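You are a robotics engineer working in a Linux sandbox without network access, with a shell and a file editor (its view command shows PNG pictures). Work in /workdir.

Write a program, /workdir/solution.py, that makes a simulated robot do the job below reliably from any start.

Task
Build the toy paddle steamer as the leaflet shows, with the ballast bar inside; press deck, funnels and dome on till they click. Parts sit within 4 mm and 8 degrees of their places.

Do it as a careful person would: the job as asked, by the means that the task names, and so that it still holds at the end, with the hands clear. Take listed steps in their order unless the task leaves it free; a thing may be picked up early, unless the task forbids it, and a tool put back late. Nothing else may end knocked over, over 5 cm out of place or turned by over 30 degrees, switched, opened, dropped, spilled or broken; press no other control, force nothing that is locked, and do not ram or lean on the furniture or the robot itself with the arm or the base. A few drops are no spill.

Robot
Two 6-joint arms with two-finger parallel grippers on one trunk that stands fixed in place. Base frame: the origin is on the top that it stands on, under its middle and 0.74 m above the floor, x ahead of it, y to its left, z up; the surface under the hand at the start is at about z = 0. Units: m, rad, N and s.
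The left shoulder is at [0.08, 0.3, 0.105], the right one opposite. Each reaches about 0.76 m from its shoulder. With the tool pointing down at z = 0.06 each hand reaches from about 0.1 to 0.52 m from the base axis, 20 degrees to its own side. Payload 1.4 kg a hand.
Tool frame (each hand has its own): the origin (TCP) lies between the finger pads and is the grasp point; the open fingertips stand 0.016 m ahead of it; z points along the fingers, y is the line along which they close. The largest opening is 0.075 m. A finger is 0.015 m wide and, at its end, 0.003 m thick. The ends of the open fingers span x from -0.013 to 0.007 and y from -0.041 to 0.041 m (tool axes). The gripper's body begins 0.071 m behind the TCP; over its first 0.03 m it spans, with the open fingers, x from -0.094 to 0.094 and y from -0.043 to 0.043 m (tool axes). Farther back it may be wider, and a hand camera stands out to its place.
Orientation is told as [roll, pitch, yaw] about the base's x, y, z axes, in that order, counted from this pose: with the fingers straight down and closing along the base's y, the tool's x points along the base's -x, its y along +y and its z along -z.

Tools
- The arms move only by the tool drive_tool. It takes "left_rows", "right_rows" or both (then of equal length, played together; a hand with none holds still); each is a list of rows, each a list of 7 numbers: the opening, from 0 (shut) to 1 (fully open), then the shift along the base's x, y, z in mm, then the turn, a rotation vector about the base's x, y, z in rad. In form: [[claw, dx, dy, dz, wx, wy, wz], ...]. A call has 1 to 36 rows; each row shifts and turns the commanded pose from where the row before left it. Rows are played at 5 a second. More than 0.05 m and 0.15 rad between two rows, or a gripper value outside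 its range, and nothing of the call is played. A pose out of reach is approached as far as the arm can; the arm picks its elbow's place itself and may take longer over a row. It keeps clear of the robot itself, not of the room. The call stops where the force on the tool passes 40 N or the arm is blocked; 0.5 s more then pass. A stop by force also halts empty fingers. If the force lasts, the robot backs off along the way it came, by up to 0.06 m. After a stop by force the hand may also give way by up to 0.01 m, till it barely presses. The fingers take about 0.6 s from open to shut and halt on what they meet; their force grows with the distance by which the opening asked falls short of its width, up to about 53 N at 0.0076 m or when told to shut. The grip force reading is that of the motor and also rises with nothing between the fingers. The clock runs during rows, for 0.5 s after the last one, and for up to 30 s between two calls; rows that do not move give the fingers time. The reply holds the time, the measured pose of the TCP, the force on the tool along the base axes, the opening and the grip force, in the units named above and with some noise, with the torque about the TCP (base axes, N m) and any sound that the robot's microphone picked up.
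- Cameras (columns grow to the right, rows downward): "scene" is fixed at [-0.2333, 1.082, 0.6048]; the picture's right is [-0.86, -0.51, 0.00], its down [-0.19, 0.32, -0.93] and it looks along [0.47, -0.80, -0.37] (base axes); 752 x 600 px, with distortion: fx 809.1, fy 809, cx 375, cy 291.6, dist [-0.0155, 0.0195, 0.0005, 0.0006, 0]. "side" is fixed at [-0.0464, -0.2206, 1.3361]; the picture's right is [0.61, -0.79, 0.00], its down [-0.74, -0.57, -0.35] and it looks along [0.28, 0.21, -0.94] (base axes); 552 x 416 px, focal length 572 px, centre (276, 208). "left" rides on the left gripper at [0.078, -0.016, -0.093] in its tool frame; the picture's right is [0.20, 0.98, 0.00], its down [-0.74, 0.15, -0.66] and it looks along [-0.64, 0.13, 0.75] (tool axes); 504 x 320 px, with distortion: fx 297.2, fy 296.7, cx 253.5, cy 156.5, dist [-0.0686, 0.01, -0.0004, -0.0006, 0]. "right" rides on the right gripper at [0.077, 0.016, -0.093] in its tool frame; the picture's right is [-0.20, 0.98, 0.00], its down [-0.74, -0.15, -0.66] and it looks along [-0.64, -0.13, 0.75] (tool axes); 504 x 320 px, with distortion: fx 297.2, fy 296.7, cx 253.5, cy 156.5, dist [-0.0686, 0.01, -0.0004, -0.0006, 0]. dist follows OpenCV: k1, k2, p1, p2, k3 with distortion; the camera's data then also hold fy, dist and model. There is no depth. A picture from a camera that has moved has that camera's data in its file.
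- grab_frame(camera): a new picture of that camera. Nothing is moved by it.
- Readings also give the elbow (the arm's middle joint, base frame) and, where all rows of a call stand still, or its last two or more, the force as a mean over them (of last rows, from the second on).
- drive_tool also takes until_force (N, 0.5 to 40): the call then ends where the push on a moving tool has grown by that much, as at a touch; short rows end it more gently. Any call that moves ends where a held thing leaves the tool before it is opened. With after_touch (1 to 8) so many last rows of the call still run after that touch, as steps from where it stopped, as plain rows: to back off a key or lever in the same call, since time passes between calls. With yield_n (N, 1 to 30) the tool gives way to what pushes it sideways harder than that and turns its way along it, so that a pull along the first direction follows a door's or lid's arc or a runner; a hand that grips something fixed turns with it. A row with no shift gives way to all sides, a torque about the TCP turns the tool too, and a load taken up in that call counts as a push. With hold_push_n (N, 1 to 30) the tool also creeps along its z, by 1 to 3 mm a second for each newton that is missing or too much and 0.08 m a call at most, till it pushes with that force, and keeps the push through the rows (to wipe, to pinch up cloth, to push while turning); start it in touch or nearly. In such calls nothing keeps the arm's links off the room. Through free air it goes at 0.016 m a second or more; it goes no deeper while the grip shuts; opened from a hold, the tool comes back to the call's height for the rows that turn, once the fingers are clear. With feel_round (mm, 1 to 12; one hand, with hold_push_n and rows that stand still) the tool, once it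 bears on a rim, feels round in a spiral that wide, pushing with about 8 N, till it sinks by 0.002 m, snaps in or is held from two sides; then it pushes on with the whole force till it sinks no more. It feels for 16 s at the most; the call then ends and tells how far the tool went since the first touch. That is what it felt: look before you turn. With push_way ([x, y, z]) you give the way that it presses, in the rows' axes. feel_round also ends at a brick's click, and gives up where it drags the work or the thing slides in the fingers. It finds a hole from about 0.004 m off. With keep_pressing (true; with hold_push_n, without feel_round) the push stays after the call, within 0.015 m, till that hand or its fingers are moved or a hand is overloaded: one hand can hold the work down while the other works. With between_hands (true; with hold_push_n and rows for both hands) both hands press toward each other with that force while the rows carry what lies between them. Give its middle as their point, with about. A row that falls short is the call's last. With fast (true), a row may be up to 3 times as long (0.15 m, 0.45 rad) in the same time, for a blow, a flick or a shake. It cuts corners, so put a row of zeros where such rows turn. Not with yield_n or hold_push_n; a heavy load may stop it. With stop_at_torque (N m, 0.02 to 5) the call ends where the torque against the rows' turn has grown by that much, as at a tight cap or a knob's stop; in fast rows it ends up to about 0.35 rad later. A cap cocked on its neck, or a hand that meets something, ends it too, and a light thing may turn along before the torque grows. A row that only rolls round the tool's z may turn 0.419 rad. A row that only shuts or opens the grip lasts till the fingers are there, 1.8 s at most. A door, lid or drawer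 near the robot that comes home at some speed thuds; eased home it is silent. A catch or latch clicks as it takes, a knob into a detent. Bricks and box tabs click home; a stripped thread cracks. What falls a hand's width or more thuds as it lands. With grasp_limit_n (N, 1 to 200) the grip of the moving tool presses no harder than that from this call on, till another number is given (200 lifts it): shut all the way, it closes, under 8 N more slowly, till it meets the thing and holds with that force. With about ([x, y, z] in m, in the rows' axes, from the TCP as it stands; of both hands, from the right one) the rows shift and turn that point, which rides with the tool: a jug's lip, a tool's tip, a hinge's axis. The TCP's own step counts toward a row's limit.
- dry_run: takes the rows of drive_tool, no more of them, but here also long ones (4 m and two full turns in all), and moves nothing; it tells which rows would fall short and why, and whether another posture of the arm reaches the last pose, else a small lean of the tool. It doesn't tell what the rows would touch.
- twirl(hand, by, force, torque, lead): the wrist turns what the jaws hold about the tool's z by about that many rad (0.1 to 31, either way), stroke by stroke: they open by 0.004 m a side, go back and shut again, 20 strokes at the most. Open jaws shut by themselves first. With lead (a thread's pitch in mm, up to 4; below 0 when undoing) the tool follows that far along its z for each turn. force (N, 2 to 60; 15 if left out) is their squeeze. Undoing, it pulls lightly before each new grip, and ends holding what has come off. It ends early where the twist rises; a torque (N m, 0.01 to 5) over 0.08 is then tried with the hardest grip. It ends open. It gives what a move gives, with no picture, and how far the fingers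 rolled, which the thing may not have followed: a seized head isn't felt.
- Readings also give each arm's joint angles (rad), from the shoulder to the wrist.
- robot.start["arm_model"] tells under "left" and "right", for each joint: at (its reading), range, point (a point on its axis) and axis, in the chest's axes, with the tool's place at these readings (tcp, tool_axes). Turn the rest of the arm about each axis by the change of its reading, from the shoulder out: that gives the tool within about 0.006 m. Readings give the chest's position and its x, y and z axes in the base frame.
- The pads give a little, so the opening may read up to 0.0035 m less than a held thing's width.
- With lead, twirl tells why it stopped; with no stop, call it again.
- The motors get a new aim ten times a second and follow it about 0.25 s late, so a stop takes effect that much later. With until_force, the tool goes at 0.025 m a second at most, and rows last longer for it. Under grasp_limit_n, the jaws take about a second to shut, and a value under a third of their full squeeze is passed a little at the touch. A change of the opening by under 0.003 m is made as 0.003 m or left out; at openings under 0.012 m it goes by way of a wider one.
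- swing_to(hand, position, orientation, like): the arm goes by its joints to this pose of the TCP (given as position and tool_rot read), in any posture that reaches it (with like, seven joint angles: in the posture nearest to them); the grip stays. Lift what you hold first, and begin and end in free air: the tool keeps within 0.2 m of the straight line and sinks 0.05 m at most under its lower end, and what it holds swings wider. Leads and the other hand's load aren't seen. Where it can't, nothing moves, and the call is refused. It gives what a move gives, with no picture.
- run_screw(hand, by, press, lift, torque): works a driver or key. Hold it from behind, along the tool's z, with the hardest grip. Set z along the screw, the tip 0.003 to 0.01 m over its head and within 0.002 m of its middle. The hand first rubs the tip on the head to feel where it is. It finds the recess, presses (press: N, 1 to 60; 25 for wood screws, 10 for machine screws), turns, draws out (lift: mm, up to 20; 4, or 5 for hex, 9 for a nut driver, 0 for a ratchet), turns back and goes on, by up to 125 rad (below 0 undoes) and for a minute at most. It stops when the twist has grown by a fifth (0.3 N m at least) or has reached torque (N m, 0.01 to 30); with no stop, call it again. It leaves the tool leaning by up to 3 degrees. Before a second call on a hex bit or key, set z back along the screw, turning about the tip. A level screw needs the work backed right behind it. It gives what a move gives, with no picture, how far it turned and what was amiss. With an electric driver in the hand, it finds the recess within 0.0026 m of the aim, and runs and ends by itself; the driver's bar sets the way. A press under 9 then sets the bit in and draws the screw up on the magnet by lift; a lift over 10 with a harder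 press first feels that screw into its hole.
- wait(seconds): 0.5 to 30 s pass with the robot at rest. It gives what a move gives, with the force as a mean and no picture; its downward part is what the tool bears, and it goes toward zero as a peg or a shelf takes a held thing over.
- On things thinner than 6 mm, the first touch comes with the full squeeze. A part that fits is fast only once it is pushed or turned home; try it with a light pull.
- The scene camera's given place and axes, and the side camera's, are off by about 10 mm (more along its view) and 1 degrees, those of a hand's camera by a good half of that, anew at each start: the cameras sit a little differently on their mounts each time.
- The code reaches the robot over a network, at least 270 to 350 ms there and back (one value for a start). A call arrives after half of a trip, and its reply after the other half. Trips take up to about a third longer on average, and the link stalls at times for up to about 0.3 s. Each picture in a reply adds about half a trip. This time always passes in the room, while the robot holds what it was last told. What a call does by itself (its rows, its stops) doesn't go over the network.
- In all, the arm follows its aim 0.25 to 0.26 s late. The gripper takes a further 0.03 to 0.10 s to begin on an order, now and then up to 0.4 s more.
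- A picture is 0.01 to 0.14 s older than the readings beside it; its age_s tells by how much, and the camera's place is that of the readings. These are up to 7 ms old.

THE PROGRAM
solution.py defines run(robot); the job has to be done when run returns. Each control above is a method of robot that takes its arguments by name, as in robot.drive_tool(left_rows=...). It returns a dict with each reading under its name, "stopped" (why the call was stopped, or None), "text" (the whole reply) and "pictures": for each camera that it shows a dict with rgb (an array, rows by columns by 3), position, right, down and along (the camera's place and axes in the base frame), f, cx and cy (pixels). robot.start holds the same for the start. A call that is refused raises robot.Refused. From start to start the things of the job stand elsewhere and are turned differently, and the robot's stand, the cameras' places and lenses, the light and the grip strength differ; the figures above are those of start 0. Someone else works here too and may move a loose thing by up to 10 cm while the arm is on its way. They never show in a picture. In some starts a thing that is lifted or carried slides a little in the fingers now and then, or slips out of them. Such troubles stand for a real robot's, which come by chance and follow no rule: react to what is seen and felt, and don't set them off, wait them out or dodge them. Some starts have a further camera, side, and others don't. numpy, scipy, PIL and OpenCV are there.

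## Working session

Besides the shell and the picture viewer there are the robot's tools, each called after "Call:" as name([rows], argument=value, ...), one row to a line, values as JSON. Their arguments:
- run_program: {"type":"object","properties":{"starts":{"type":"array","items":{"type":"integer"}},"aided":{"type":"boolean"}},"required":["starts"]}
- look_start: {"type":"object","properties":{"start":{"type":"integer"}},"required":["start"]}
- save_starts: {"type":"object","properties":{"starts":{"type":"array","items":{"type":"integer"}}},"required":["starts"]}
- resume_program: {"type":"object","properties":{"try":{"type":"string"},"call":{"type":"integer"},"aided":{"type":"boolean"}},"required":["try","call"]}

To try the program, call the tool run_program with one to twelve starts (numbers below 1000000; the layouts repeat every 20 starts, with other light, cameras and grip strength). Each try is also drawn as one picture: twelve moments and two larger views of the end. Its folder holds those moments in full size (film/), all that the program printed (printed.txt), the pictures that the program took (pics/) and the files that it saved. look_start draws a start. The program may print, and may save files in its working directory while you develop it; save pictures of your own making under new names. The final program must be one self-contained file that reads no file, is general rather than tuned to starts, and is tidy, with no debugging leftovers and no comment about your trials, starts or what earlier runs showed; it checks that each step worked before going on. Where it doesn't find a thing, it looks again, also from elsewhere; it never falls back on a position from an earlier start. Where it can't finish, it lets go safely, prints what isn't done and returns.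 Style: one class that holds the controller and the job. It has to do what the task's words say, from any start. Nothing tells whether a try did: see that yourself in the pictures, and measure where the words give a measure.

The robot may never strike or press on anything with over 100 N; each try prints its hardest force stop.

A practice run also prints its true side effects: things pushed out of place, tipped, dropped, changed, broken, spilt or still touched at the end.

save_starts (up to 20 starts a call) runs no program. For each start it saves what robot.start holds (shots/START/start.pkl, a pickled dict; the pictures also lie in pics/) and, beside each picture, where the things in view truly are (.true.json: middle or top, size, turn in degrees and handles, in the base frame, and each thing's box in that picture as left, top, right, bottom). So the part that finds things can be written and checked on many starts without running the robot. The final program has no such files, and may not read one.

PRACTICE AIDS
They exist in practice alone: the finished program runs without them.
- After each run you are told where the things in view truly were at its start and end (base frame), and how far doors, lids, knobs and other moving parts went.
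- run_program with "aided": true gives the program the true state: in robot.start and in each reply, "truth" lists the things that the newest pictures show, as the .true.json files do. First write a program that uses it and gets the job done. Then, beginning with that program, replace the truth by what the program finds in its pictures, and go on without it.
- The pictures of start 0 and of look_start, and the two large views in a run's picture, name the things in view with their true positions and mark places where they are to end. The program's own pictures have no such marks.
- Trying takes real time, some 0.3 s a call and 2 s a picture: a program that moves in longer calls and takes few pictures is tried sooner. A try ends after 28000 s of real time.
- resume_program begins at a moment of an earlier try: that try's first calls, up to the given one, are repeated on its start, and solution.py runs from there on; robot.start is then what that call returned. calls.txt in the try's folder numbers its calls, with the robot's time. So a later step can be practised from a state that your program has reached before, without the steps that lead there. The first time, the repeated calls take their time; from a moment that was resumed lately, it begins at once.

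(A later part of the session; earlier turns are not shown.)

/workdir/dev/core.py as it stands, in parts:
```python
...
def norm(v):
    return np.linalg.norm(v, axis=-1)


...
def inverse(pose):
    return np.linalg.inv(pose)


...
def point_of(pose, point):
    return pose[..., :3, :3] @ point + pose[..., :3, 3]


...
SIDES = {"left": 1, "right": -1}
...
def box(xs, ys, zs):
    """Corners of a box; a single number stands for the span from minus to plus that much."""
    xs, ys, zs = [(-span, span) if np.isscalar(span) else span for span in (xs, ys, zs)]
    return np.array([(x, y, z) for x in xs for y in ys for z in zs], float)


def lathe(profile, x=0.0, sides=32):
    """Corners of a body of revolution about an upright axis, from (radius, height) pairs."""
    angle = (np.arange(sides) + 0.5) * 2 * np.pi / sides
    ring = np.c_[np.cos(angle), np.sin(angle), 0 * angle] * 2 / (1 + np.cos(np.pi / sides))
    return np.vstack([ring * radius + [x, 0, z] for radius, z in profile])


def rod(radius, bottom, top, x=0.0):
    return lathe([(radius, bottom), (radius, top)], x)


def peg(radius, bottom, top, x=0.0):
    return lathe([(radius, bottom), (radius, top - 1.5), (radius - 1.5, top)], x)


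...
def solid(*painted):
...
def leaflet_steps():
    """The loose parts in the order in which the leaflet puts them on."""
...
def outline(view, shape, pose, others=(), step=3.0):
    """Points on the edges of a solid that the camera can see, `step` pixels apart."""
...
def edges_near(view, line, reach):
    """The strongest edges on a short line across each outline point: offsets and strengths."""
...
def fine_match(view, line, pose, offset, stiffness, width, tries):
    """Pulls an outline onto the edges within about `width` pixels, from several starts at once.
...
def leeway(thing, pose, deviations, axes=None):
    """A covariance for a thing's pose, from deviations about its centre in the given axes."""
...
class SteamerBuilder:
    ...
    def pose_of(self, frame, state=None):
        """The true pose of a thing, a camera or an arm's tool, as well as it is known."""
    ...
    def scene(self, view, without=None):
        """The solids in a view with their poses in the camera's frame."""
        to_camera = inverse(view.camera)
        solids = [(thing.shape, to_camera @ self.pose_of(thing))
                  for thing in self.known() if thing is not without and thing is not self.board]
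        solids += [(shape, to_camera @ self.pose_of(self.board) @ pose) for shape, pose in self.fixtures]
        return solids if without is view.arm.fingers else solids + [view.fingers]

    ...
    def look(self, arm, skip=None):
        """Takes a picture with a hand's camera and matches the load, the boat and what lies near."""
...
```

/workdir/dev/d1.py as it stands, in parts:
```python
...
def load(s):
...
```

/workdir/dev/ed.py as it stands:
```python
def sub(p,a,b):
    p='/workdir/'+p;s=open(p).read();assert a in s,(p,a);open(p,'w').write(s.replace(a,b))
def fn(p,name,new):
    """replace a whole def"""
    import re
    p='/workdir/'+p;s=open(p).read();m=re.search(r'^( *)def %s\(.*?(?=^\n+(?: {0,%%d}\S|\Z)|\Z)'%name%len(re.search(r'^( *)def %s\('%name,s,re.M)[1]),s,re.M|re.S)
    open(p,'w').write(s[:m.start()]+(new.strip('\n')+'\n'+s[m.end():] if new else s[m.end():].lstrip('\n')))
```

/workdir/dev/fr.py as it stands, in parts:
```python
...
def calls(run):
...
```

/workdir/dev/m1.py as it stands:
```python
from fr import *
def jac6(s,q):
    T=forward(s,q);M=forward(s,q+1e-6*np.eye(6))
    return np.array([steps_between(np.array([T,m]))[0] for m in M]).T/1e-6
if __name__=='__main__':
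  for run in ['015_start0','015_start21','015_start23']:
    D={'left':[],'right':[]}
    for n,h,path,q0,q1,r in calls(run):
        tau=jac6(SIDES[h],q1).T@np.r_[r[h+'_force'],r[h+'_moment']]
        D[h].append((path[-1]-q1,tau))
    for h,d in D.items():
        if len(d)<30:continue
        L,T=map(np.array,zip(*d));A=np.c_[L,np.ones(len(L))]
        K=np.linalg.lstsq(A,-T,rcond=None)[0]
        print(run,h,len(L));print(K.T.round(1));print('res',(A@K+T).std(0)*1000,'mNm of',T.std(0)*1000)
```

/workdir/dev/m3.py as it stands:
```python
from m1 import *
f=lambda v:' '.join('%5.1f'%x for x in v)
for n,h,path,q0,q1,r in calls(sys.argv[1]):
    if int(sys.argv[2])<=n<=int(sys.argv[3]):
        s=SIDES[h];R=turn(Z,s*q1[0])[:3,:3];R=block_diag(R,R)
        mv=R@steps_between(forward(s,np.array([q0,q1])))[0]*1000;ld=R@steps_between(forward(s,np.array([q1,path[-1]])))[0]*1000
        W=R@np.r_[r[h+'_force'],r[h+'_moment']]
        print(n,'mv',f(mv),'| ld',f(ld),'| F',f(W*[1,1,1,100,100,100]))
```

```bash
cd /workdir/dev; export OMP_NUM_THREADS=1; cat > mf.py <<'EOF'
"""fit model dimensions: mf.py name..."""
from er import *
def hoops(r,a,b,c,d):return (BLACK,rod(r,a,b)),(BLACK,rod(r,c,d))
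M=dict(
 bar=(lambda a,b:solid((STEEL,box(29.8,a,b))),[9.8,7.8]),
 barrel=(lambda e,m,k,r,a,b,c,d:solid((GREEN,lathe([(e,0),(m,k),(m,26-k),(e,26)])),*hoops(r,a,b,c,d),(HOLE,rod(4.4,-0.05,5))),[9.2,10.2,6,10.45,5.5,6.8,19.2,20.5]),
 mast=(lambda r,z,R,Z,y,h,t,c:solid((BLUE,lathe([(r-c,0),(r,c),(r,z)])),(BLUE,rod(R,z,Z)),(YELLOW,lathe([(y,Z),(y,h),(t,79.8)]))),[3.8,52.6,7.8,65.6,6,75.1,3,0.7]),
 funnel=(lambda r,a,b,h,H:solid((BLACK,rod(r,0,43.8)),(YELLOW,rod(r+.15,a,b)),(HOLE,rod(h,-0.05,5)),(HOLE,rod(H,39,43.85))),[10.9,26.8,36,4.2,7.5]),
 dome=(lambda a,b,c,d,e,f:solid((RED,lathe([(18.9,0),(18.9,a),(b,c),(d,e),(1,f)]))),[8.2,13.5,13,7,16.1,18.3]),
 wheelhouse=(lambda h,r,p,w,a,b:solid((WHITE,box(15.9,15.9,(0,h))),(WHITE,peg(r,h,p)),(BLACK,box(w,16.1,(a,b))),(BLACK,box(16.1,w,(a,b)))),[29.8,3.9,37.8,11,17.3,26.1]),
 wheel=(lambda a,b,r,l:solid((YELLOW,rod(24,a,b)),(YELLOW,rod(24,-b,-a)),(YELLOW,rod(r,-l,l)),(BULK,rod(21,-a,a))),[23,26,4,39.7]),
)
D=pickle.load(open('mf.pkl','rb'))
def views(name,cnt=30):
    d=D[name];V=[]
    key={}
    for x in d:key.setdefault((x['run'],tuple((x['pose'][:3,3]@x['pose'][:3,:3]/0.012).round())),x)
    d=sorted(sorted(key.values(),key=lambda x:-x['length'])[:cnt],key=lambda x:x['run'])
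    for x in d:
        b,v=look(x['run'],x['n']);t=[t for t in b.things if t.name==x['name']][0]
        V.append((v,x,leeway(t,b.pose_of(t),np.array([2,2,2,30,30,30])*.001),b.scene(v,t)))
    return V
def score(shape,V,full=False):
    F=[]
    for v,x,cov,oth in V:
        f=Record(pose=x['pose'])
        for _ in range(3 if full else 1):f=fine_match(v,outline(v,shape,f.pose,oth,2),f.pose,np.zeros(6),inverse(cov),1.4,1)
        if full:x['pose']=f.pose
        F.append(f)
    if full:
        e=[(norm(point_of(f.pose,shape.centre))/x['dist']-1,x['held']) for f,(v,x,c,o) in zip(F,V) if x['dist']]
        print('   share %.3f min %.2f'%(np.mean([f.share for f in F]),min(f.share for f in F)),'depth% held',np.array([a for a,h in e if h])*100,'other',np.array([a for a,h in e if not h])*100)
    return np.mean([f.share for f in F])
if __name__=='__main__':
  for name in sys.argv[1:]:
    V=views(name);print(name,len(V));score([t for t in leaflet_steps() if t.name.endswith(name)][0].shape,V,True)
    if name not in M:continue
    fn,p=M[name];p=np.array(p,float);score(fn(*p),V,True)
    for h in(0.4,0.3,0.2):
        for i in range(len(p)):
            s=[score(fn(*(p+k*h*np.eye(len(p))[i])),V) for k in(-1,0,1)];c=s[0]-2*s[1]+s[2]
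            p[i]+=h*(np.clip((s[0]-s[2])/c/2,-1,1) if c<0 else np.argmax(s)-1)
        print(' ',p.round(2).tolist());score(fn(*p),V,True)
EOF
(python3 mf.py bar barrel mast lifebuoy > /tmp/o1 2>&1 &  python3 mf.py funnel dome wheelhouse wheel roof deck cabin > /tmp/o2 2>&1; wait); cat /tmp/o1 /tmp/o2 | awk '/^[a-z]/{if(l)print p"\n"l;l="";print;getline;print;next} /^  \[/{p=$0;next} {l=$0} END{if(l)print p"\n"l}' | cut -c1-220
```

```text
bar 29
   share 0.841 min 0.60 depth% held [ 3.0  2.5  2.1  3.0  1.1  0.2 -0.2  0.9] other [ 1.9  4.0  1.2  0.6  0.4  3.4  1.8  3.3  2.3  0.6  4.3]
  [9.39, 7.17]
   share 0.851 min 0.61 depth% held [ 1.3  2.1  2.0  0.5 -5.8 -2.2 -3.7  2.9] other [-0.6  0.5 -1.5 -1.9 -0.3  0.2 -0.2 -0.2 -0.1 -0.3  1.7]
barrel 27
   share 0.699 min 0.48 depth% held [ 0.6  1.5] other [ 1.1 -3.0  1.2 -4.8  0.7  0.4]
  [9.83, 10.77, 5.5, 9.9, 4.6, 5.9, 18.3, 19.6]
   share 0.774 min 0.37 depth% held [ 3.1  2.7] other [ 1.6 -1.8  0.6 -1.5  1.3  0.5]
mast 12
   share 0.660 min 0.54 depth% held [-0.2] other [-0.9  1.1 -1.0 -1.4 -1.2 -0.5  0.7]
  [3.39, 52.48, 7.39, 65.35, 5.93, 74.82, 2.78, 0.72]
   share 0.656 min 0.51 depth% held [-1.1] other [ 0.5  0.6  0.1  0.3 -0.5  0.3  1.6]
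lifebuoy 10
   share 0.861 min 0.67 depth% held [] other [ 0.3  0.7  0.9]
funnel 30
   share 0.777 min 0.47 depth% held [] other [ 1.0  1.0 -0.4  0.8  0.2  1.2  1.2  1.5  1.0  0.3 -1.0  0.6]
  [10.85, 26.46, 35.88, 4.48, 6.86]
   share 0.774 min 0.48 depth% held [] other [ 1.6  1.8 -0.6  1.4  0.8  0.8  1.8  2.3  1.6  0.3  0.8  0.6]
dome 8
   share 0.900 min 0.78 depth% held [] other [-0.6]
  [8.34, 13.32, 13.31, 7.31, 15.98, 19.12]
   share 0.900 min 0.79 depth% held [] other [-0.7]
wheelhouse 18
   share 0.861 min 0.76 depth% held [] other [ 0.1 -0.1  0.6]
  [29.3, 3.8, 38.13, 10.63, 17.92, 25.94]
   share 0.867 min 0.75 depth% held [] other [-0.9 -1.2 -0.9]
wheel 30
   share 0.696 min 0.53 depth% held [] other [ 0.2  0.0  0.4 -0.1  0.0 -0.0  1.8  0.9  0.4 -0.2 -0.0  0.8 -0.3  0.4  0.2]
  [23.08, 25.97, 3.86, 39.65]
   share 0.698 min 0.56 depth% held [] other [ 0.3  0.1  0.5 -0.1  0.2  0.1  4.4  1.0  0.4 -0.1  0.1  4.3 -0.3  0.6  0.3]
roof 30
   share 0.821 min 0.60 depth% held [] other [ 0.6  1.8 -0.4  2.3  0.2  1.1  0.6  0.6  0.8 -0.6]
deck 30
   share 0.809 min 0.52 depth% held [] other [ 1.0  0.9  2.9  0.6  0.7  0.8  1.3  0.5  2.5  0.8  0.6  0.6  0.2 -0.2  0.7  0.5]
cabin 30
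   share 0.895 min 0.65 depth% held [] other [ 0.2 -0.1  0.2  0.2  0.4  0.1  0.4  0.4  0.0  0.0]
```

```bash
cd /workdir/dev; export OMP_NUM_THREADS=1; sed -n '/set_down left/,/#482 /p' ../runs/015_start0/log.txt | sed -E 's/ (bar|wheel|deck|lifebu|barrel|cabin|roof|wheelh|dome):[^ ]*//g' | cut -c1-150 | grep -v line_up;  sed -n '/mount front/,/plan front/p' ../runs/015_start0/log.txt | grep -v "look . *[a-z]* #" | cut -c1-150 | grep -E "exam|recog"; python3 lk.py 015_start0 474 477 477r 552
```

```text
 > set_down left #446 t=1030
  > carry left #446 t=1030
  look left #448 hull:0.96/1/60 funnel:0.91/12/144 | inhand [ 0.6 -0.   1.5] [  0.  -65.   -5.6] off [-132.5  100.9  -71.8] 1507
  look left #454 hull:0.91/0/34 funnel:0.92/1/145 | inhand [-0.1  0.   0.2] [ -0.1 -10.3  -0.1] off [-136.6  100.6  -84.4] 1565
  look left #458 hull:0.91/2/37 funnel:0.92/1/147 | inhand [-0.1  0.   0.3] [ -0.1 -10.4   0. ] off [-135.1  101.8  -82.5] 1572
  look left #464 hull:0.92/1/38 funnel:0.92/1/146 | inhand [-0.1  0.   0.2] [ -0.  -10.   -0.4] off [-133.7  103.8  -80.6] 1572
  > let_go left #465 t=1068
   set_opening left 0.0309 #467 F[-0.6 -0.8 -0.6] w31.0 g0
   glide left #468 miss [-0.4 -2.  -1.3  1.2  4.6 -7.5] F[-0.5 -1.1 -4. ] w31.0
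 > locate rear funnel #468 t=1074
   look left rear funnel #470 hull:0.79/1/26
   look left rear funnel #472 hull:0.84/1/27
   recognise rear funnel #472 0.87:89@447,231
  examine rear funnel #472x4 True [447.7 253.5  20. ] y180 t90 truth [449. 254.  20.] y180 t90 est-true [-1.3 -0.5 -0. ]
 plan rear funnel #472 left cost 2.22 w22 tilt 40 stop None
 > pick_up rear funnel #472 t=1083
  look left #474 hull:0.72/1/116 !wheel:0.50/1/32 funnel:0.61/3/121
  glide left #475 miss [ 0.5 -0.9 -0.6 10.5 -2.9 -5. ] F[-5.5 -3.7 -1. ] w49.9
  glide left #476 miss [-0.2  2.9 -0.3 15.1 -1.9 10.9] F[0.8 0.9 3. ] w47.0
  look left #477 hull:0.69/3/161 !wheel:0.39/1/34 !roof:0.51/0/13 !funnel:0.49/3/133 funnel:0.72/13/53
  EXC pick_up rear funnel RuntimeError('the rear funnel is not between the fingers')
 > locate rear funnel #477 t=1094
   look left rear funnel #480 hull:0.89/2/104
   look left rear funnel #482 
   recognise front funnel #502 
  examine front funnel #502x5 False unknown
  recognise front funnel #526 0.85:67@446,217
   recognise front funnel #530 0.86:80@447,217 0.86:79@447,217
  examine front funnel #530x4 True [448.4 195.4  20. ] y2 t90 truth [449. 196.  20.] y2 t90 est-true [-0.6 -0.6  0. ]
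474 hull:0.72/1/116 !wheel:0.50/1/32 cabin:0.55/0/7 funnel:0.61/3/121
477 hull:0.69/3/161 !wheel:0.39/1/34 !roof:0.51/0/13 !funnel:0.49/3/133 funnel:0.72/13/53
477r hull:0.69/3/161 !wheel:0.39/1/34 !roof:0.51/0/13 !funnel:0.49/3/133 funnel:0.72/13/53
552 deck:0.84/3/55 roof:0.67/2/94 funnel:0.76/4/122
```

View /workdir/v/a.png

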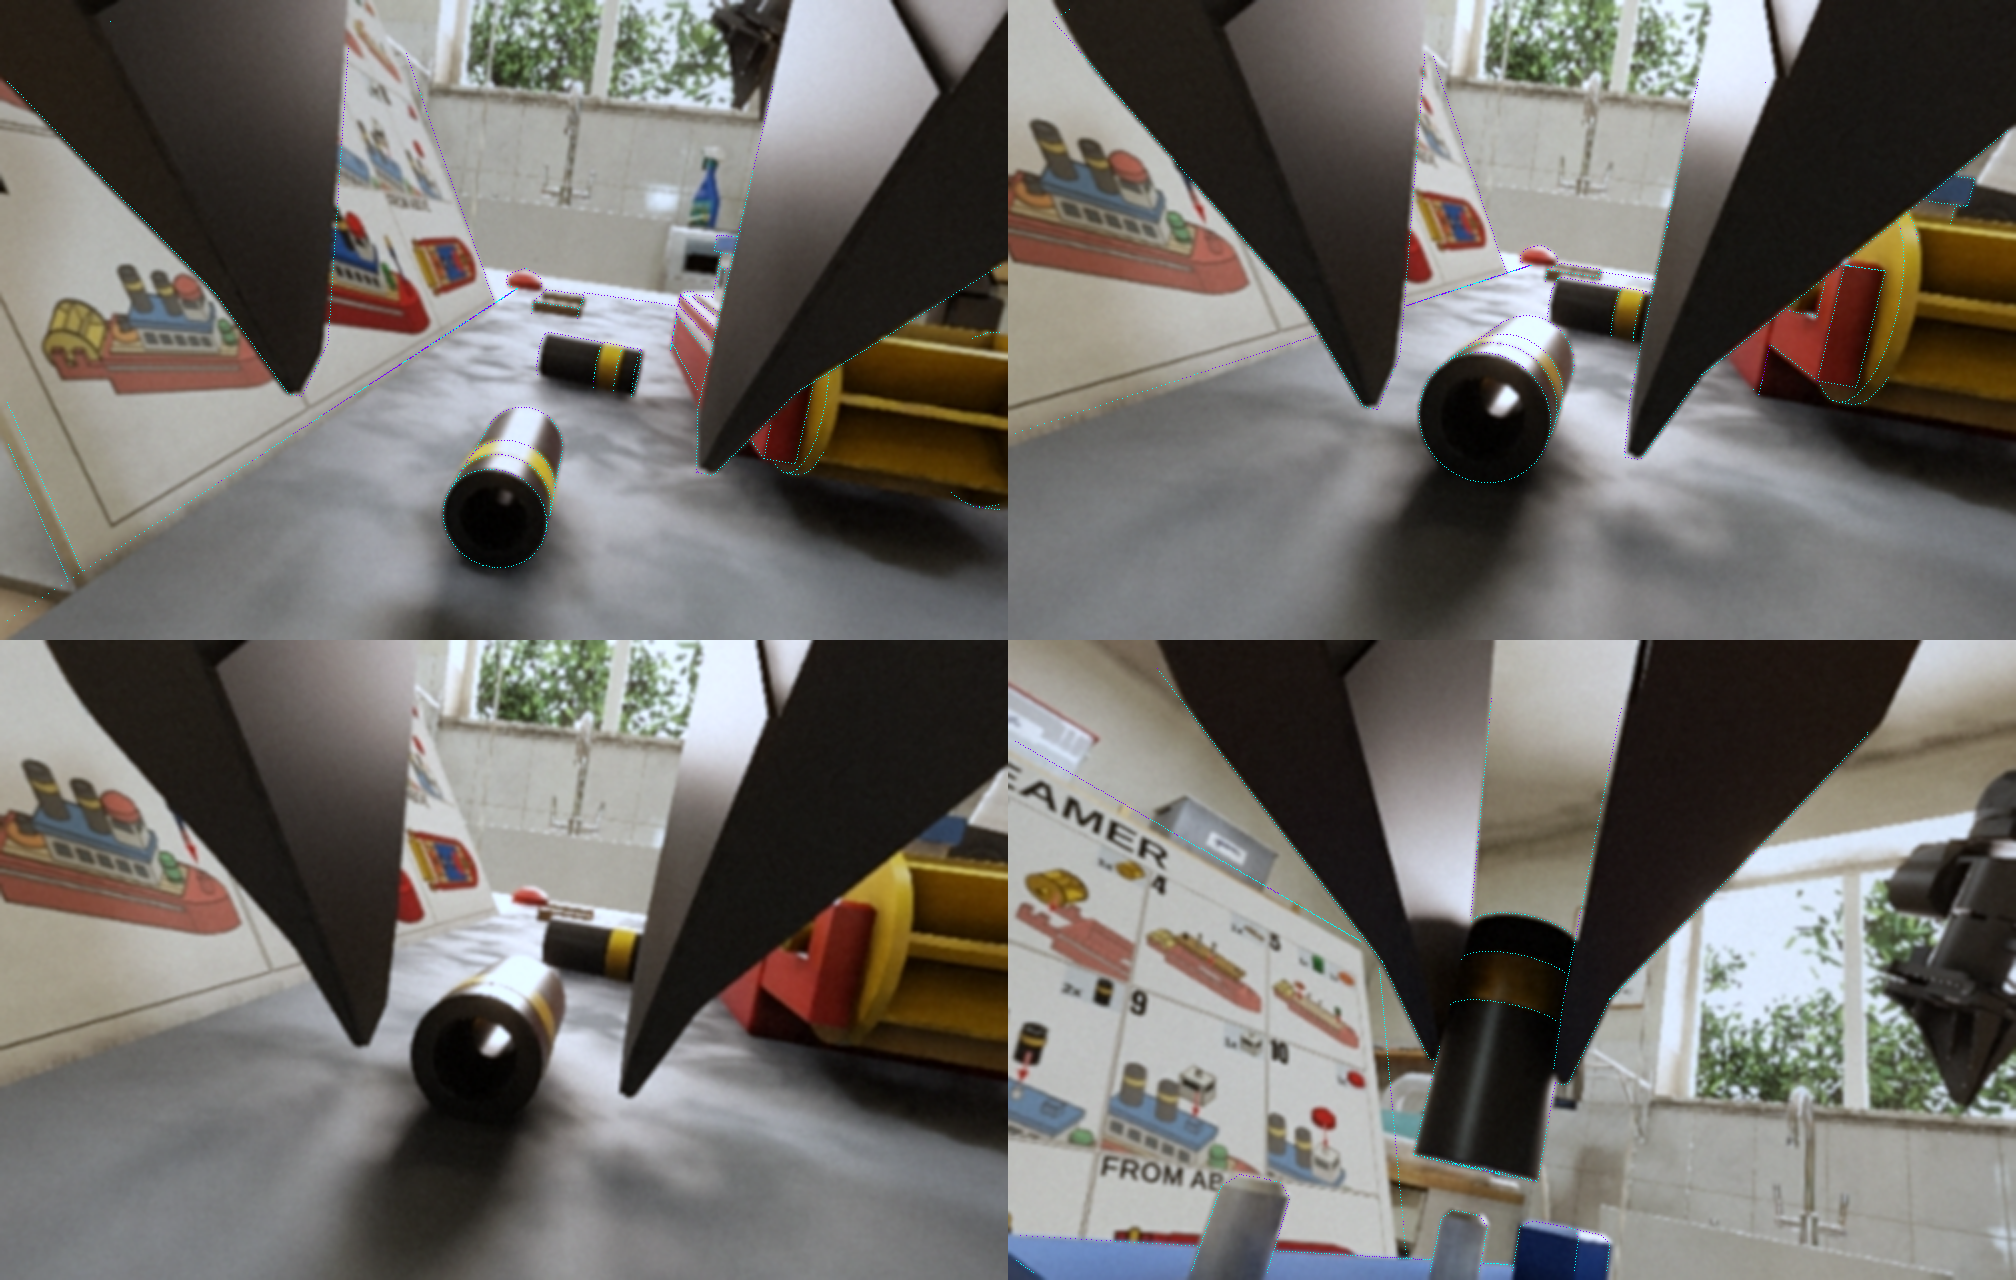

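```bash
cd /workdir/dev; export OMP_NUM_THREADS=1; python3 m3.py 015_start0 200 211;  python3 m3.py 015_start0 554 559;  python3 m3.py 015_start0 643 651; cat > m5.py <<'EOF'
from m1 import *
for run in ['015_start0']:
    D={'left':[],'right':[]}
    for n,h,path,q0,q1,r in calls(run):D[h].append((path[-1],q1,np.r_[r[h+'_force'],r[h+'_moment']]))
    for h,d in D.items():
        C,Q,W=map(np.array,zip(*d));s=SIDES[h];F=W[:,:3].ravel();J=np.array([jac6(s,q) for q in Q]);L=C-Q
        for nm,G in [('3x3',np.linalg.inv(J[:,:3,:3].transpose(0,2,1))),('pinv',np.linalg.pinv(J[:,:3].transpose(0,2,1)))]:
            A=(G*L[:,None,:G.shape[2]]).reshape(len(F),-1);k=np.linalg.lstsq(A,-F,rcond=None)[0];print(h,nm,k,'res %.2f'%(A@k+F).std())
EOF
python3 m5.py
```

```text
200 mv   0.8  -0.2  -1.7   0.1  -2.8   2.1 | ld  -0.7   1.5 -15.8 -13.9  22.9  -6.3 | F   6.3  -1.7  10.4   7.2   4.1   4.0
202 mv  -0.2  -0.8  -1.7  -5.0   2.0  -2.2 | ld  -5.5  -2.5 -36.3 -38.7  72.4  -2.9 | F   1.6  -1.2  17.0   1.5   5.6   3.0
203 mv  -0.3  -0.6  -1.1  -0.1   2.8  -0.1 | ld  -8.1  -4.4 -46.1 -53.2  94.5  -1.8 | F   3.8  -0.5  22.2   3.8  11.9   0.0
204 mv  -0.8   0.1  -1.7  -1.5   2.8  -0.1 | ld -10.3  -7.0 -55.2 -66.2 115.5  -0.4 | F  -0.5  -1.5  23.4   9.8  -5.9   6.0
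205 mv  -0.7   0.0  -4.4  -0.4  12.7  -0.3 | ld -12.6  -9.3 -61.4 -79.9 125.8   1.8 | F   0.1  -1.4  26.9  14.9   0.4   5.0
206 mv  -0.4  -0.2  -7.6  -0.4  12.7  -0.2 | ld -13.6 -11.5 -64.4 -93.8 127.0   3.0 | F   2.1  -2.2  28.5  20.4  -5.4   9.0
207 mv  -0.0  -0.1  -9.7  -1.1  13.4  -0.1 | ld -14.1 -13.7 -65.5 -106.8 123.9   3.9 | F   1.6  -1.2  29.3  27.4  -7.0  12.0
208 mv  -0.1  -0.3  -6.0  -2.4   9.1  -0.1 | ld -13.9 -15.6 -70.3 -118.0 120.7   3.9 | F   3.8  -2.0  32.5  47.9  -9.6  11.0
209 mv   0.3  -0.3  -0.5   0.0  -0.0   0.0 | ld -14.7 -17.4 -80.4 -130.7 128.1   3.6 | F   2.2  -1.5  35.8  40.0 -12.9  11.0
210 mv   0.9   3.4  12.3  13.3 -19.4   2.2 | ld   0.5   0.4   4.6 -16.4 -13.2  -5.4 | F   0.1  -0.8  -1.3  16.6 -16.0   4.0
211 mv   0.3  -0.1  -0.4   2.1  -0.6   0.0 | ld  -0.2   0.2   0.4  -2.1   0.6  -0.0 | F  -0.3   0.2   0.1   9.5 -15.8  -1.0
554 mv   0.1  -0.2  -2.7  -4.3 -12.5  -3.4 | ld  -2.1   0.3 -12.6  -7.5  21.8  -2.4 | F  -4.0   0.9   6.9  13.8  18.1   8.0
556 mv  -2.1  -1.1  -5.4  -8.6  10.7  -9.0 | ld -40.4   5.8 -71.5  17.5 289.8  32.4 | F  -2.6   0.6  12.1  -5.0 -18.6   7.0
557 mv   1.9   0.1   3.9   3.3 -19.3  -5.0 | ld  -1.9   1.4 -11.1  -2.1  30.4  11.5 | F  -2.5   1.4   3.9   6.2   8.2   1.0
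558 mv   0.5   0.4   0.7   0.5  -2.6   0.7 | ld  -0.4  -0.4  -0.7  -0.5   2.6  -0.7 | F  -0.8  -0.1  -1.0   0.5   1.3   6.0
559 mv  -0.1  -0.1  -0.0  -0.0   0.0   0.0 | ld  -0.4  -0.3  -0.7  -0.5   2.6  -0.7 | F   0.9  -0.6  -1.5  -5.3  -7.8   1.0
643 mv   0.5  -0.3   0.7  -0.5 -15.9  -1.8 | ld   0.0   3.9   3.3  12.2 -21.3  23.6 | F   9.3   0.1   6.2  -5.0   7.6  -6.0
645 mv  -0.8   0.5  -2.6   1.7   0.8   2.7 | ld -15.7   2.9 -28.4   8.8 110.9  18.1 | F   5.9  -0.3  11.9  -3.3  -5.4 -12.0
646 mv  -0.4   0.5  -1.3   1.2   1.7   0.7 | ld -24.5   2.1 -43.0   6.9 175.2  16.2 | F   4.7  -0.6  16.7   1.8   4.1  -2.0
647 mv  -2.1   0.2  -1.6  -1.5   9.3   1.0 | ld -32.1   1.6 -56.3   7.2 231.3  13.9 | F  -4.1  -0.2  14.2   3.4  -8.8  -3.0
648 mv  -0.9  -0.1  -2.9   1.1  10.6   0.0 | ld -40.0   1.6 -67.3   5.3 279.9  13.3 | F  -0.8  -0.9  19.8   0.1 -22.0  -5.0
649 mv   3.5  -1.0   6.7   1.5 -28.3  -2.2 | ld   0.9   3.8   5.0   8.3 -15.5  21.2 | F  -6.0  -0.0  -4.1  -4.9  -6.7 -11.0
650 mv  -0.0  -0.3  -0.2  -1.7  -0.8  -2.7 | ld   0.1   0.3   0.2   1.7   0.8   2.7 | F  -3.8   0.5  -1.5  -1.7  -2.7   1.0
651 mv   0.1  -0.9   0.2  -0.0  -0.0  -2.0 | ld  -0.0   1.1  -0.0   1.7   0.8   4.7 | F   0.0  -0.5  -0.6  -1.8  -4.1   1.0
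left 3x3 [35.1 42.6 41.7] res 2.96
left pinv [ 43.5  56.1 117.3  18.9   4.9  27.6] res 2.43
right 3x3 [36.9 33.3 33.9] res 3.18
right pinv [ 57.9  43.7 121.4  -3.9   7.7 -53.2] res 3.14
```

```bash
cd /workdir/dev; export OMP_NUM_THREADS=1; python3 - <<'EOF'
from ed import *
sub('dev/mf.py','''        if full:x['pose']=f.pose
''','''        if full:x['pose']=f.pose
        E=outline(v,shape,f.pose,oth,1.0);p,s=edges_near(v,E,3);f.sc=max((s*np.exp(-.5*((p-o*E.outward[:,None])/0.9)**2)).sum(1)@E.weights for o in(-.2,0,.2,.4))/E.weights.sum()
''')
sub('dev/mf.py','return np.mean([f.share for f in F])','return np.mean([f.sc for f in F])')
sub('dev/mf.py',"print('   share","print('   sc %.3f'%np.mean([f.sc for f in F]),'share")
sub('dev/mf.py',''' wheel=(''',''' deck=(lambda t,a,b,c,r,R:solid((WOOD,box(86,29,(0,t))),(BLACK,peg(R,t,a,-69.2)),(WHITE,peg(r,t,b,-34)),(WHITE,peg(r,t,b,6)),(WHITE,peg(r,t,c,74.2))),[11.8,31.8,61,24,3.9,5.7]),
 wheel=(''')
sub('dev/mf.py','''barrel=(lambda e,m,k,r,a,b,c,d:solid((GREEN,lathe([(e,0),(m,k),(m,26-k),(e,26)])),*hoops(r,a,b,c,d),(HOLE,rod(4.4,-0.05,5))),[9.2,10.2,6,10.45,5.5,6.8,19.2,20.5]),''','''barrel=(lambda e,k,a,w,H:solid((GREEN,lathe([(e,0),(10,k),(10,H-k),(e,H)])),*hoops(10.3,a-w/2,a+w/2,H-a-w/2,H-a+w/2),(HOLE,rod(4.4,-0.05,5))),[9.2,5,6.2,1.4,26]),''')
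sub('dev/mf.py','cnt=30','cnt=20')
EOF
(python3 mf.py barrel mast > /tmp/o1 2>&1 &  python3 mf.py deck > /tmp/o2 2>&1; wait); cat /tmp/o1 /tmp/o2 | cut -c1-150
```

```text
barrel 20
   sc 0.515 share 0.701 min 0.60 depth% held [ 0.6] other [ 1.1 -3.0  1.2 -4.8  0.7]
   sc 0.586 share 0.761 min 0.66 depth% held [-1.5] other [-1.9 -5.3 -0.6 -5.0 -1.2]
  [9.14, 4.67, 5.95, 1.8, 25.99]
   sc 0.621 share 0.789 min 0.70 depth% held [-1.7] other [-3.1 -5.9 -1.4 -5.1 -2.2]
  [9.06, 4.37, 5.77, 2.1, 25.9]
   sc 0.643 share 0.807 min 0.71 depth% held [-1.6] other [-4.3 -5.9 -2.2 -5.0 -3.3]
  [8.99, 4.17, 5.59, 2.28, 25.7]
   sc 0.652 share 0.815 min 0.72 depth% held [-2.0] other [-5.1 -5.4 -3.0 -4.8 -3.8]
mast 12
   sc 0.557 share 0.660 min 0.54 depth% held [-0.2] other [-0.9  1.1 -1.0 -1.4 -1.2 -0.5  0.7]
   sc 0.556 share 0.646 min 0.52 depth% held [-0.2] other [-0.2  1.4 -0.5 -0.7 -0.7 -0.2  1.1]
  [3.72, 53.0, 7.68, 65.58, 5.97, 75.14, 3.03, 0.65]
   sc 0.564 share 0.647 min 0.52 depth% held [-0.5] other [-0.1  1.0 -0.4 -0.3 -0.6  0.0  1.2]
  [3.69, 52.93, 7.62, 65.49, 5.92, 74.84, 3.03, 0.73]
   sc 0.561 share 0.651 min 0.53 depth% held [-1.1] other [-0.0  0.1 -0.4 -0.1 -0.6  0.1  1.3]
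  [3.65, 53.0, 7.45, 65.41, 5.75, 74.81, 3.03, 0.8]
   sc 0.563 share 0.654 min 0.53 depth% held [-2.9] other [-0.3 -1.8 -0.7 -0.2 -1.1 -0.3  1.0]
deck 20
   sc 0.708 share 0.815 min 0.55 depth% held [] other [ 1.0  0.9  2.9  0.6  0.6 -0.2]
   sc 0.690 share 0.810 min 0.56 depth% held [] other [ 1.4  1.1  3.6  0.6  0.8  0.2]
  [11.4, 32.2, 61.4, 24.2, 3.93, 5.75]
   sc 0.713 share 0.817 min 0.55 depth% held [] other [ 1.3  1.0  3.0  0.6  0.6  1.1]
  [11.2, 31.9, 61.38, 23.9, 3.96, 5.78]
   sc 0.715 share 0.820 min 0.55 depth% held [] other [ 1.2  1.0  2.8  0.7  0.5  0.8]
  [11.0, 31.7, 61.18, 24.1, 3.97, 5.79]
   sc 0.716 share 0.819 min 0.56 depth% held [] other [ 1.2  0.9  2.6  0.7  0.6  0.7]
```

```bash
cd /workdir/dev; export OMP_NUM_THREADS=1; cat > mv.py <<'EOF'
"""jumps of things in the truth"""
import pickle,numpy as np,sys,glob
for f in sorted(sum([glob.glob(f'../runs/{a}*/calls.pkl') for a in sys.argv[1:]],[])):
    last={};pos=None;C=pickle.load(open(f,'rb'));w={}
    for n,name,kw,r in C:
        if 'left_position' in r:pos=[np.array(r[h+'_position']) for h in('left','right')];w=[r[h+'_grasp_force']>8 for h in('left','right')]
        for t in r.get('truth') or []:
            c=np.array(t['centre']);L=last.setdefault(t['name'],[])
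            if len(L)<1+(t['name']=='toy funnel') and all(np.linalg.norm(c-x[0])>.01 for x in L):L.append([c,n]);continue
            x=min(L,key=lambda x:np.linalg.norm(c-x[0]))
            if np.linalg.norm(c-x[0])>0.02 and not any(g and np.linalg.norm(p-c)<.06 for p,g in zip(pos,w)):print(f.split('/')[2],t['name'],x[1],n,'t',r.get('t'),(x[0]*1000).round(),(c*1000).round(),[(p*1000).round() for p in pos])
            x[:]=c,n
EOF
python3 mv.py 0 | cut -c1-170 | head -30
```

```text
015_start0 toy funnel 499 499 t 1146.8 [449. 254.  20.] [449. 196.  20.] [array([425., 137.,  81.]), array([ 272., -450.,  263.])]
015_start0 toy funnel 499 500 t None [449. 196.  20.] [449. 254.  20.] [array([425., 137.,  81.]), array([ 272., -450.,  263.])]
015_start0 toy funnel 500 500 t None [449. 254.  20.] [449. 196.  20.] [array([425., 137.,  81.]), array([ 272., -450.,  263.])]
015_start0 toy funnel 500 501 t 1153.6 [449. 196.  20.] [449. 254.  20.] [array([445., 113.,  85.]), array([ 272., -450.,  263.])]
015_start0 toy funnel 501 501 t 1153.6 [449. 254.  20.] [449. 196.  20.] [array([445., 113.,  85.]), array([ 272., -450.,  263.])]
015_start0 toy funnel 501 502 t None [449. 196.  20.] [449. 254.  20.] [array([445., 113.,  85.]), array([ 272., -450.,  263.])]
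015_start0 toy funnel 502 502 t None [449. 254.  20.] [449. 196.  20.] [array([445., 113.,  85.]), array([ 272., -450.,  263.])]
015_start0 toy funnel 502 503 t 1161.2 [449. 196.  20.] [449. 254.  20.] [array([306., 464., 268.]), array([ 272., -450.,  263.])]
015_start0 toy funnel 503 503 t 1161.2 [449. 254.  20.] [449. 196.  20.] [array([306., 464., 268.]), array([ 272., -450.,  263.])]
015_start0 toy funnel 503 504 t None [449. 196.  20.] [449. 254.  20.] [array([306., 464., 268.]), array([ 272., -450.,  263.])]
015_start0 toy funnel 504 504 t None [449. 254.  20.] [449. 196.  20.] [array([306., 464., 268.]), array([ 272., -450.,  263.])]
015_start0 toy funnel 504 505 t 1164.6 [449. 196.  20.] [449. 254.  20.] [array([306., 228., 272.]), array([ 272., -450.,  263.])]
015_start0 toy funnel 505 505 t 1164.6 [449. 254.  20.] [449. 196.  20.] [array([306., 228., 272.]), array([ 272., -450.,  263.])]
015_start0 toy funnel 505 506 t None [449. 196.  20.] [449. 254.  20.] [array([306., 228., 272.]), array([ 272., -450.,  263.])]
015_start0 toy funnel 506 506 t None [449. 254.  20.] [449. 196.  20.] [array([306., 228., 272.]), array([ 272., -450.,  263.])]
015_start0 toy funnel 506 507 t 1173.5 [449. 196.  20.] [449. 254.  20.] [array([347., 199., 271.]), array([ 272., -450.,  263.])]
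015_start0 toy funnel 507 507 t 1173.5 [449. 254.  20.] [449. 196.  20.] [array([347., 199., 271.]), array([ 272., -450.,  263.])]
015_start0 toy funnel 507 508 t 1176.3 [449. 196.  20.] [449. 254.  20.] [array([271., 127., 274.]), array([ 272., -450.,  263.])]
015_start0 toy funnel 508 508 t 1176.3 [449. 254.  20.] [449. 196.  20.] [array([271., 127., 274.]), array([ 272., -450.,  263.])]
015_start0 toy funnel 508 509 t None [449. 196.  20.] [449. 254.  20.] [array([271., 127., 274.]), array([ 272., -450.,  263.])]
015_start0 toy funnel 509 509 t None [449. 254.  20.] [449. 196.  20.] [array([271., 127., 274.]), array([ 272., -450.,  263.])]
015_start0 toy funnel 509 510 t 1179.5 [449. 196.  20.] [449. 254.  20.] [array([337., 272., 266.]), array([ 272., -450.,  262.])]
015_start0 toy funnel 510 510 t 1179.5 [449. 254.  20.] [449. 196.  20.] [array([337., 272., 266.]), array([ 272., -450.,  262.])]
015_start0 toy funnel 510 511 t None [449. 196.  20.] [449. 254.  20.] [array([337., 272., 266.]), array([ 272., -450.,  262.])]
015_start0 toy funnel 511 511 t None [449. 254.  20.] [449. 196.  20.] [array([337., 272., 266.]), array([ 272., -450.,  262.])]
015_start0 toy funnel 511 512 t 1182.0 [449. 196.  20.] [449. 254.  20.] [array([373., 375., 271.]), array([ 272., -450.,  262.])]
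015_start0 toy funnel 512 512 t 1182.0 [449. 254.  20.] [449. 196.  20.] [array([373., 375., 271.]), array([ 272., -450.,  262.])]
015_start0 toy funnel 512 513 t None [449. 196.  20.] [449. 254.  20.] [array([373., 375., 271.]), array([ 272., -450.,  262.])]
015_start0 toy funnel 513 513 t None [449. 254.  20.] [449. 196.  20.] [array([373., 375., 271.]), array([ 272., -450.,  262.])]
015_start0 toy funnel 513 514 t 1186.9 [449. 196.  20.] [449. 254.  20.] [array([272., 446., 257.]), array([ 272., -450.,  262.])]
```

```bash
cd /workdir; ls; ls src dev; wc -l src/*; cat dev/mk.sh; cat dev/mkr.sh
```

```text
dev
pics
runs
shots
solution.py
src
start0
v
dev:
__pycache__
ba.pkl
ba.py
ba0.pkl
ba2.py
baview.py
boot.pkl
boot.py
cal0.py
cal1.py
cal2.py
cal3.py
cal4.py
core.py
d1.py
d2.py
d3.py
d4.py
d5.py
drv.py
ed.py
er.py
fing.pkl
fing0.py
fing1.py
fr.py
fr2.py
fr3.py
fr4.py
fr5.py
fr6.py
fr7.py
fr8.py
gt.py
gt21.pkl
gt23.pkl
gt26.pkl
gt27.pkl
gt29.pkl
gt30.pkl
gt31.pkl
gt33.pkl
gt34.pkl
gt37.pkl
k1.pkl
k1.py
k2.py
k3.py
k4.py
kin.py
kin0.py
lay.py
lay2.py
lk.py
m1.py
m2.py
m3.py
m4.py
m5.py
mf.pkl
mf.py
mf0.py
mk.sh
mkr.sh
mod0.py
mont.py
mv.py
p1.py
rec.py
show.py
sv.py
t1.py
t2.py
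t3.py
t4.py
t5.py
tail.py
tail_cal.py
tail_fr.py
tail_ins.py
tr.py
vis0.py
viz.py
zm.py

src:
a_geo.py
b_parts.py
c_kit.py
d_vision.py
e_filter.py
f_find.py
g_move.py
h_plan.py
i_job.py
  231 src/a_geo.py
  119 src/b_parts.py
  165 src/c_kit.py
  394 src/d_vision.py
  176 src/e_filter.py
  224 src/f_find.py
  137 src/g_move.py
   76 src/h_plan.py
  196 src/i_job.py
 1718 total
#!/bin/sh
cd /workdir; cat src/[a-y]_*.py > dev/core.py
if [ "$1" = final ]; then cp dev/core.py solution.py; elif [ -n "$1" ]; then cat dev/core.py $1 > solution.py; fi
#!/bin/sh
# mkr.sh tail run snap
cd /workdir; sh dev/mk.sh dev/$1; printf '\nRUN, SNAP = "%s", "%s"\n' $2 $3 >> solution.py
```

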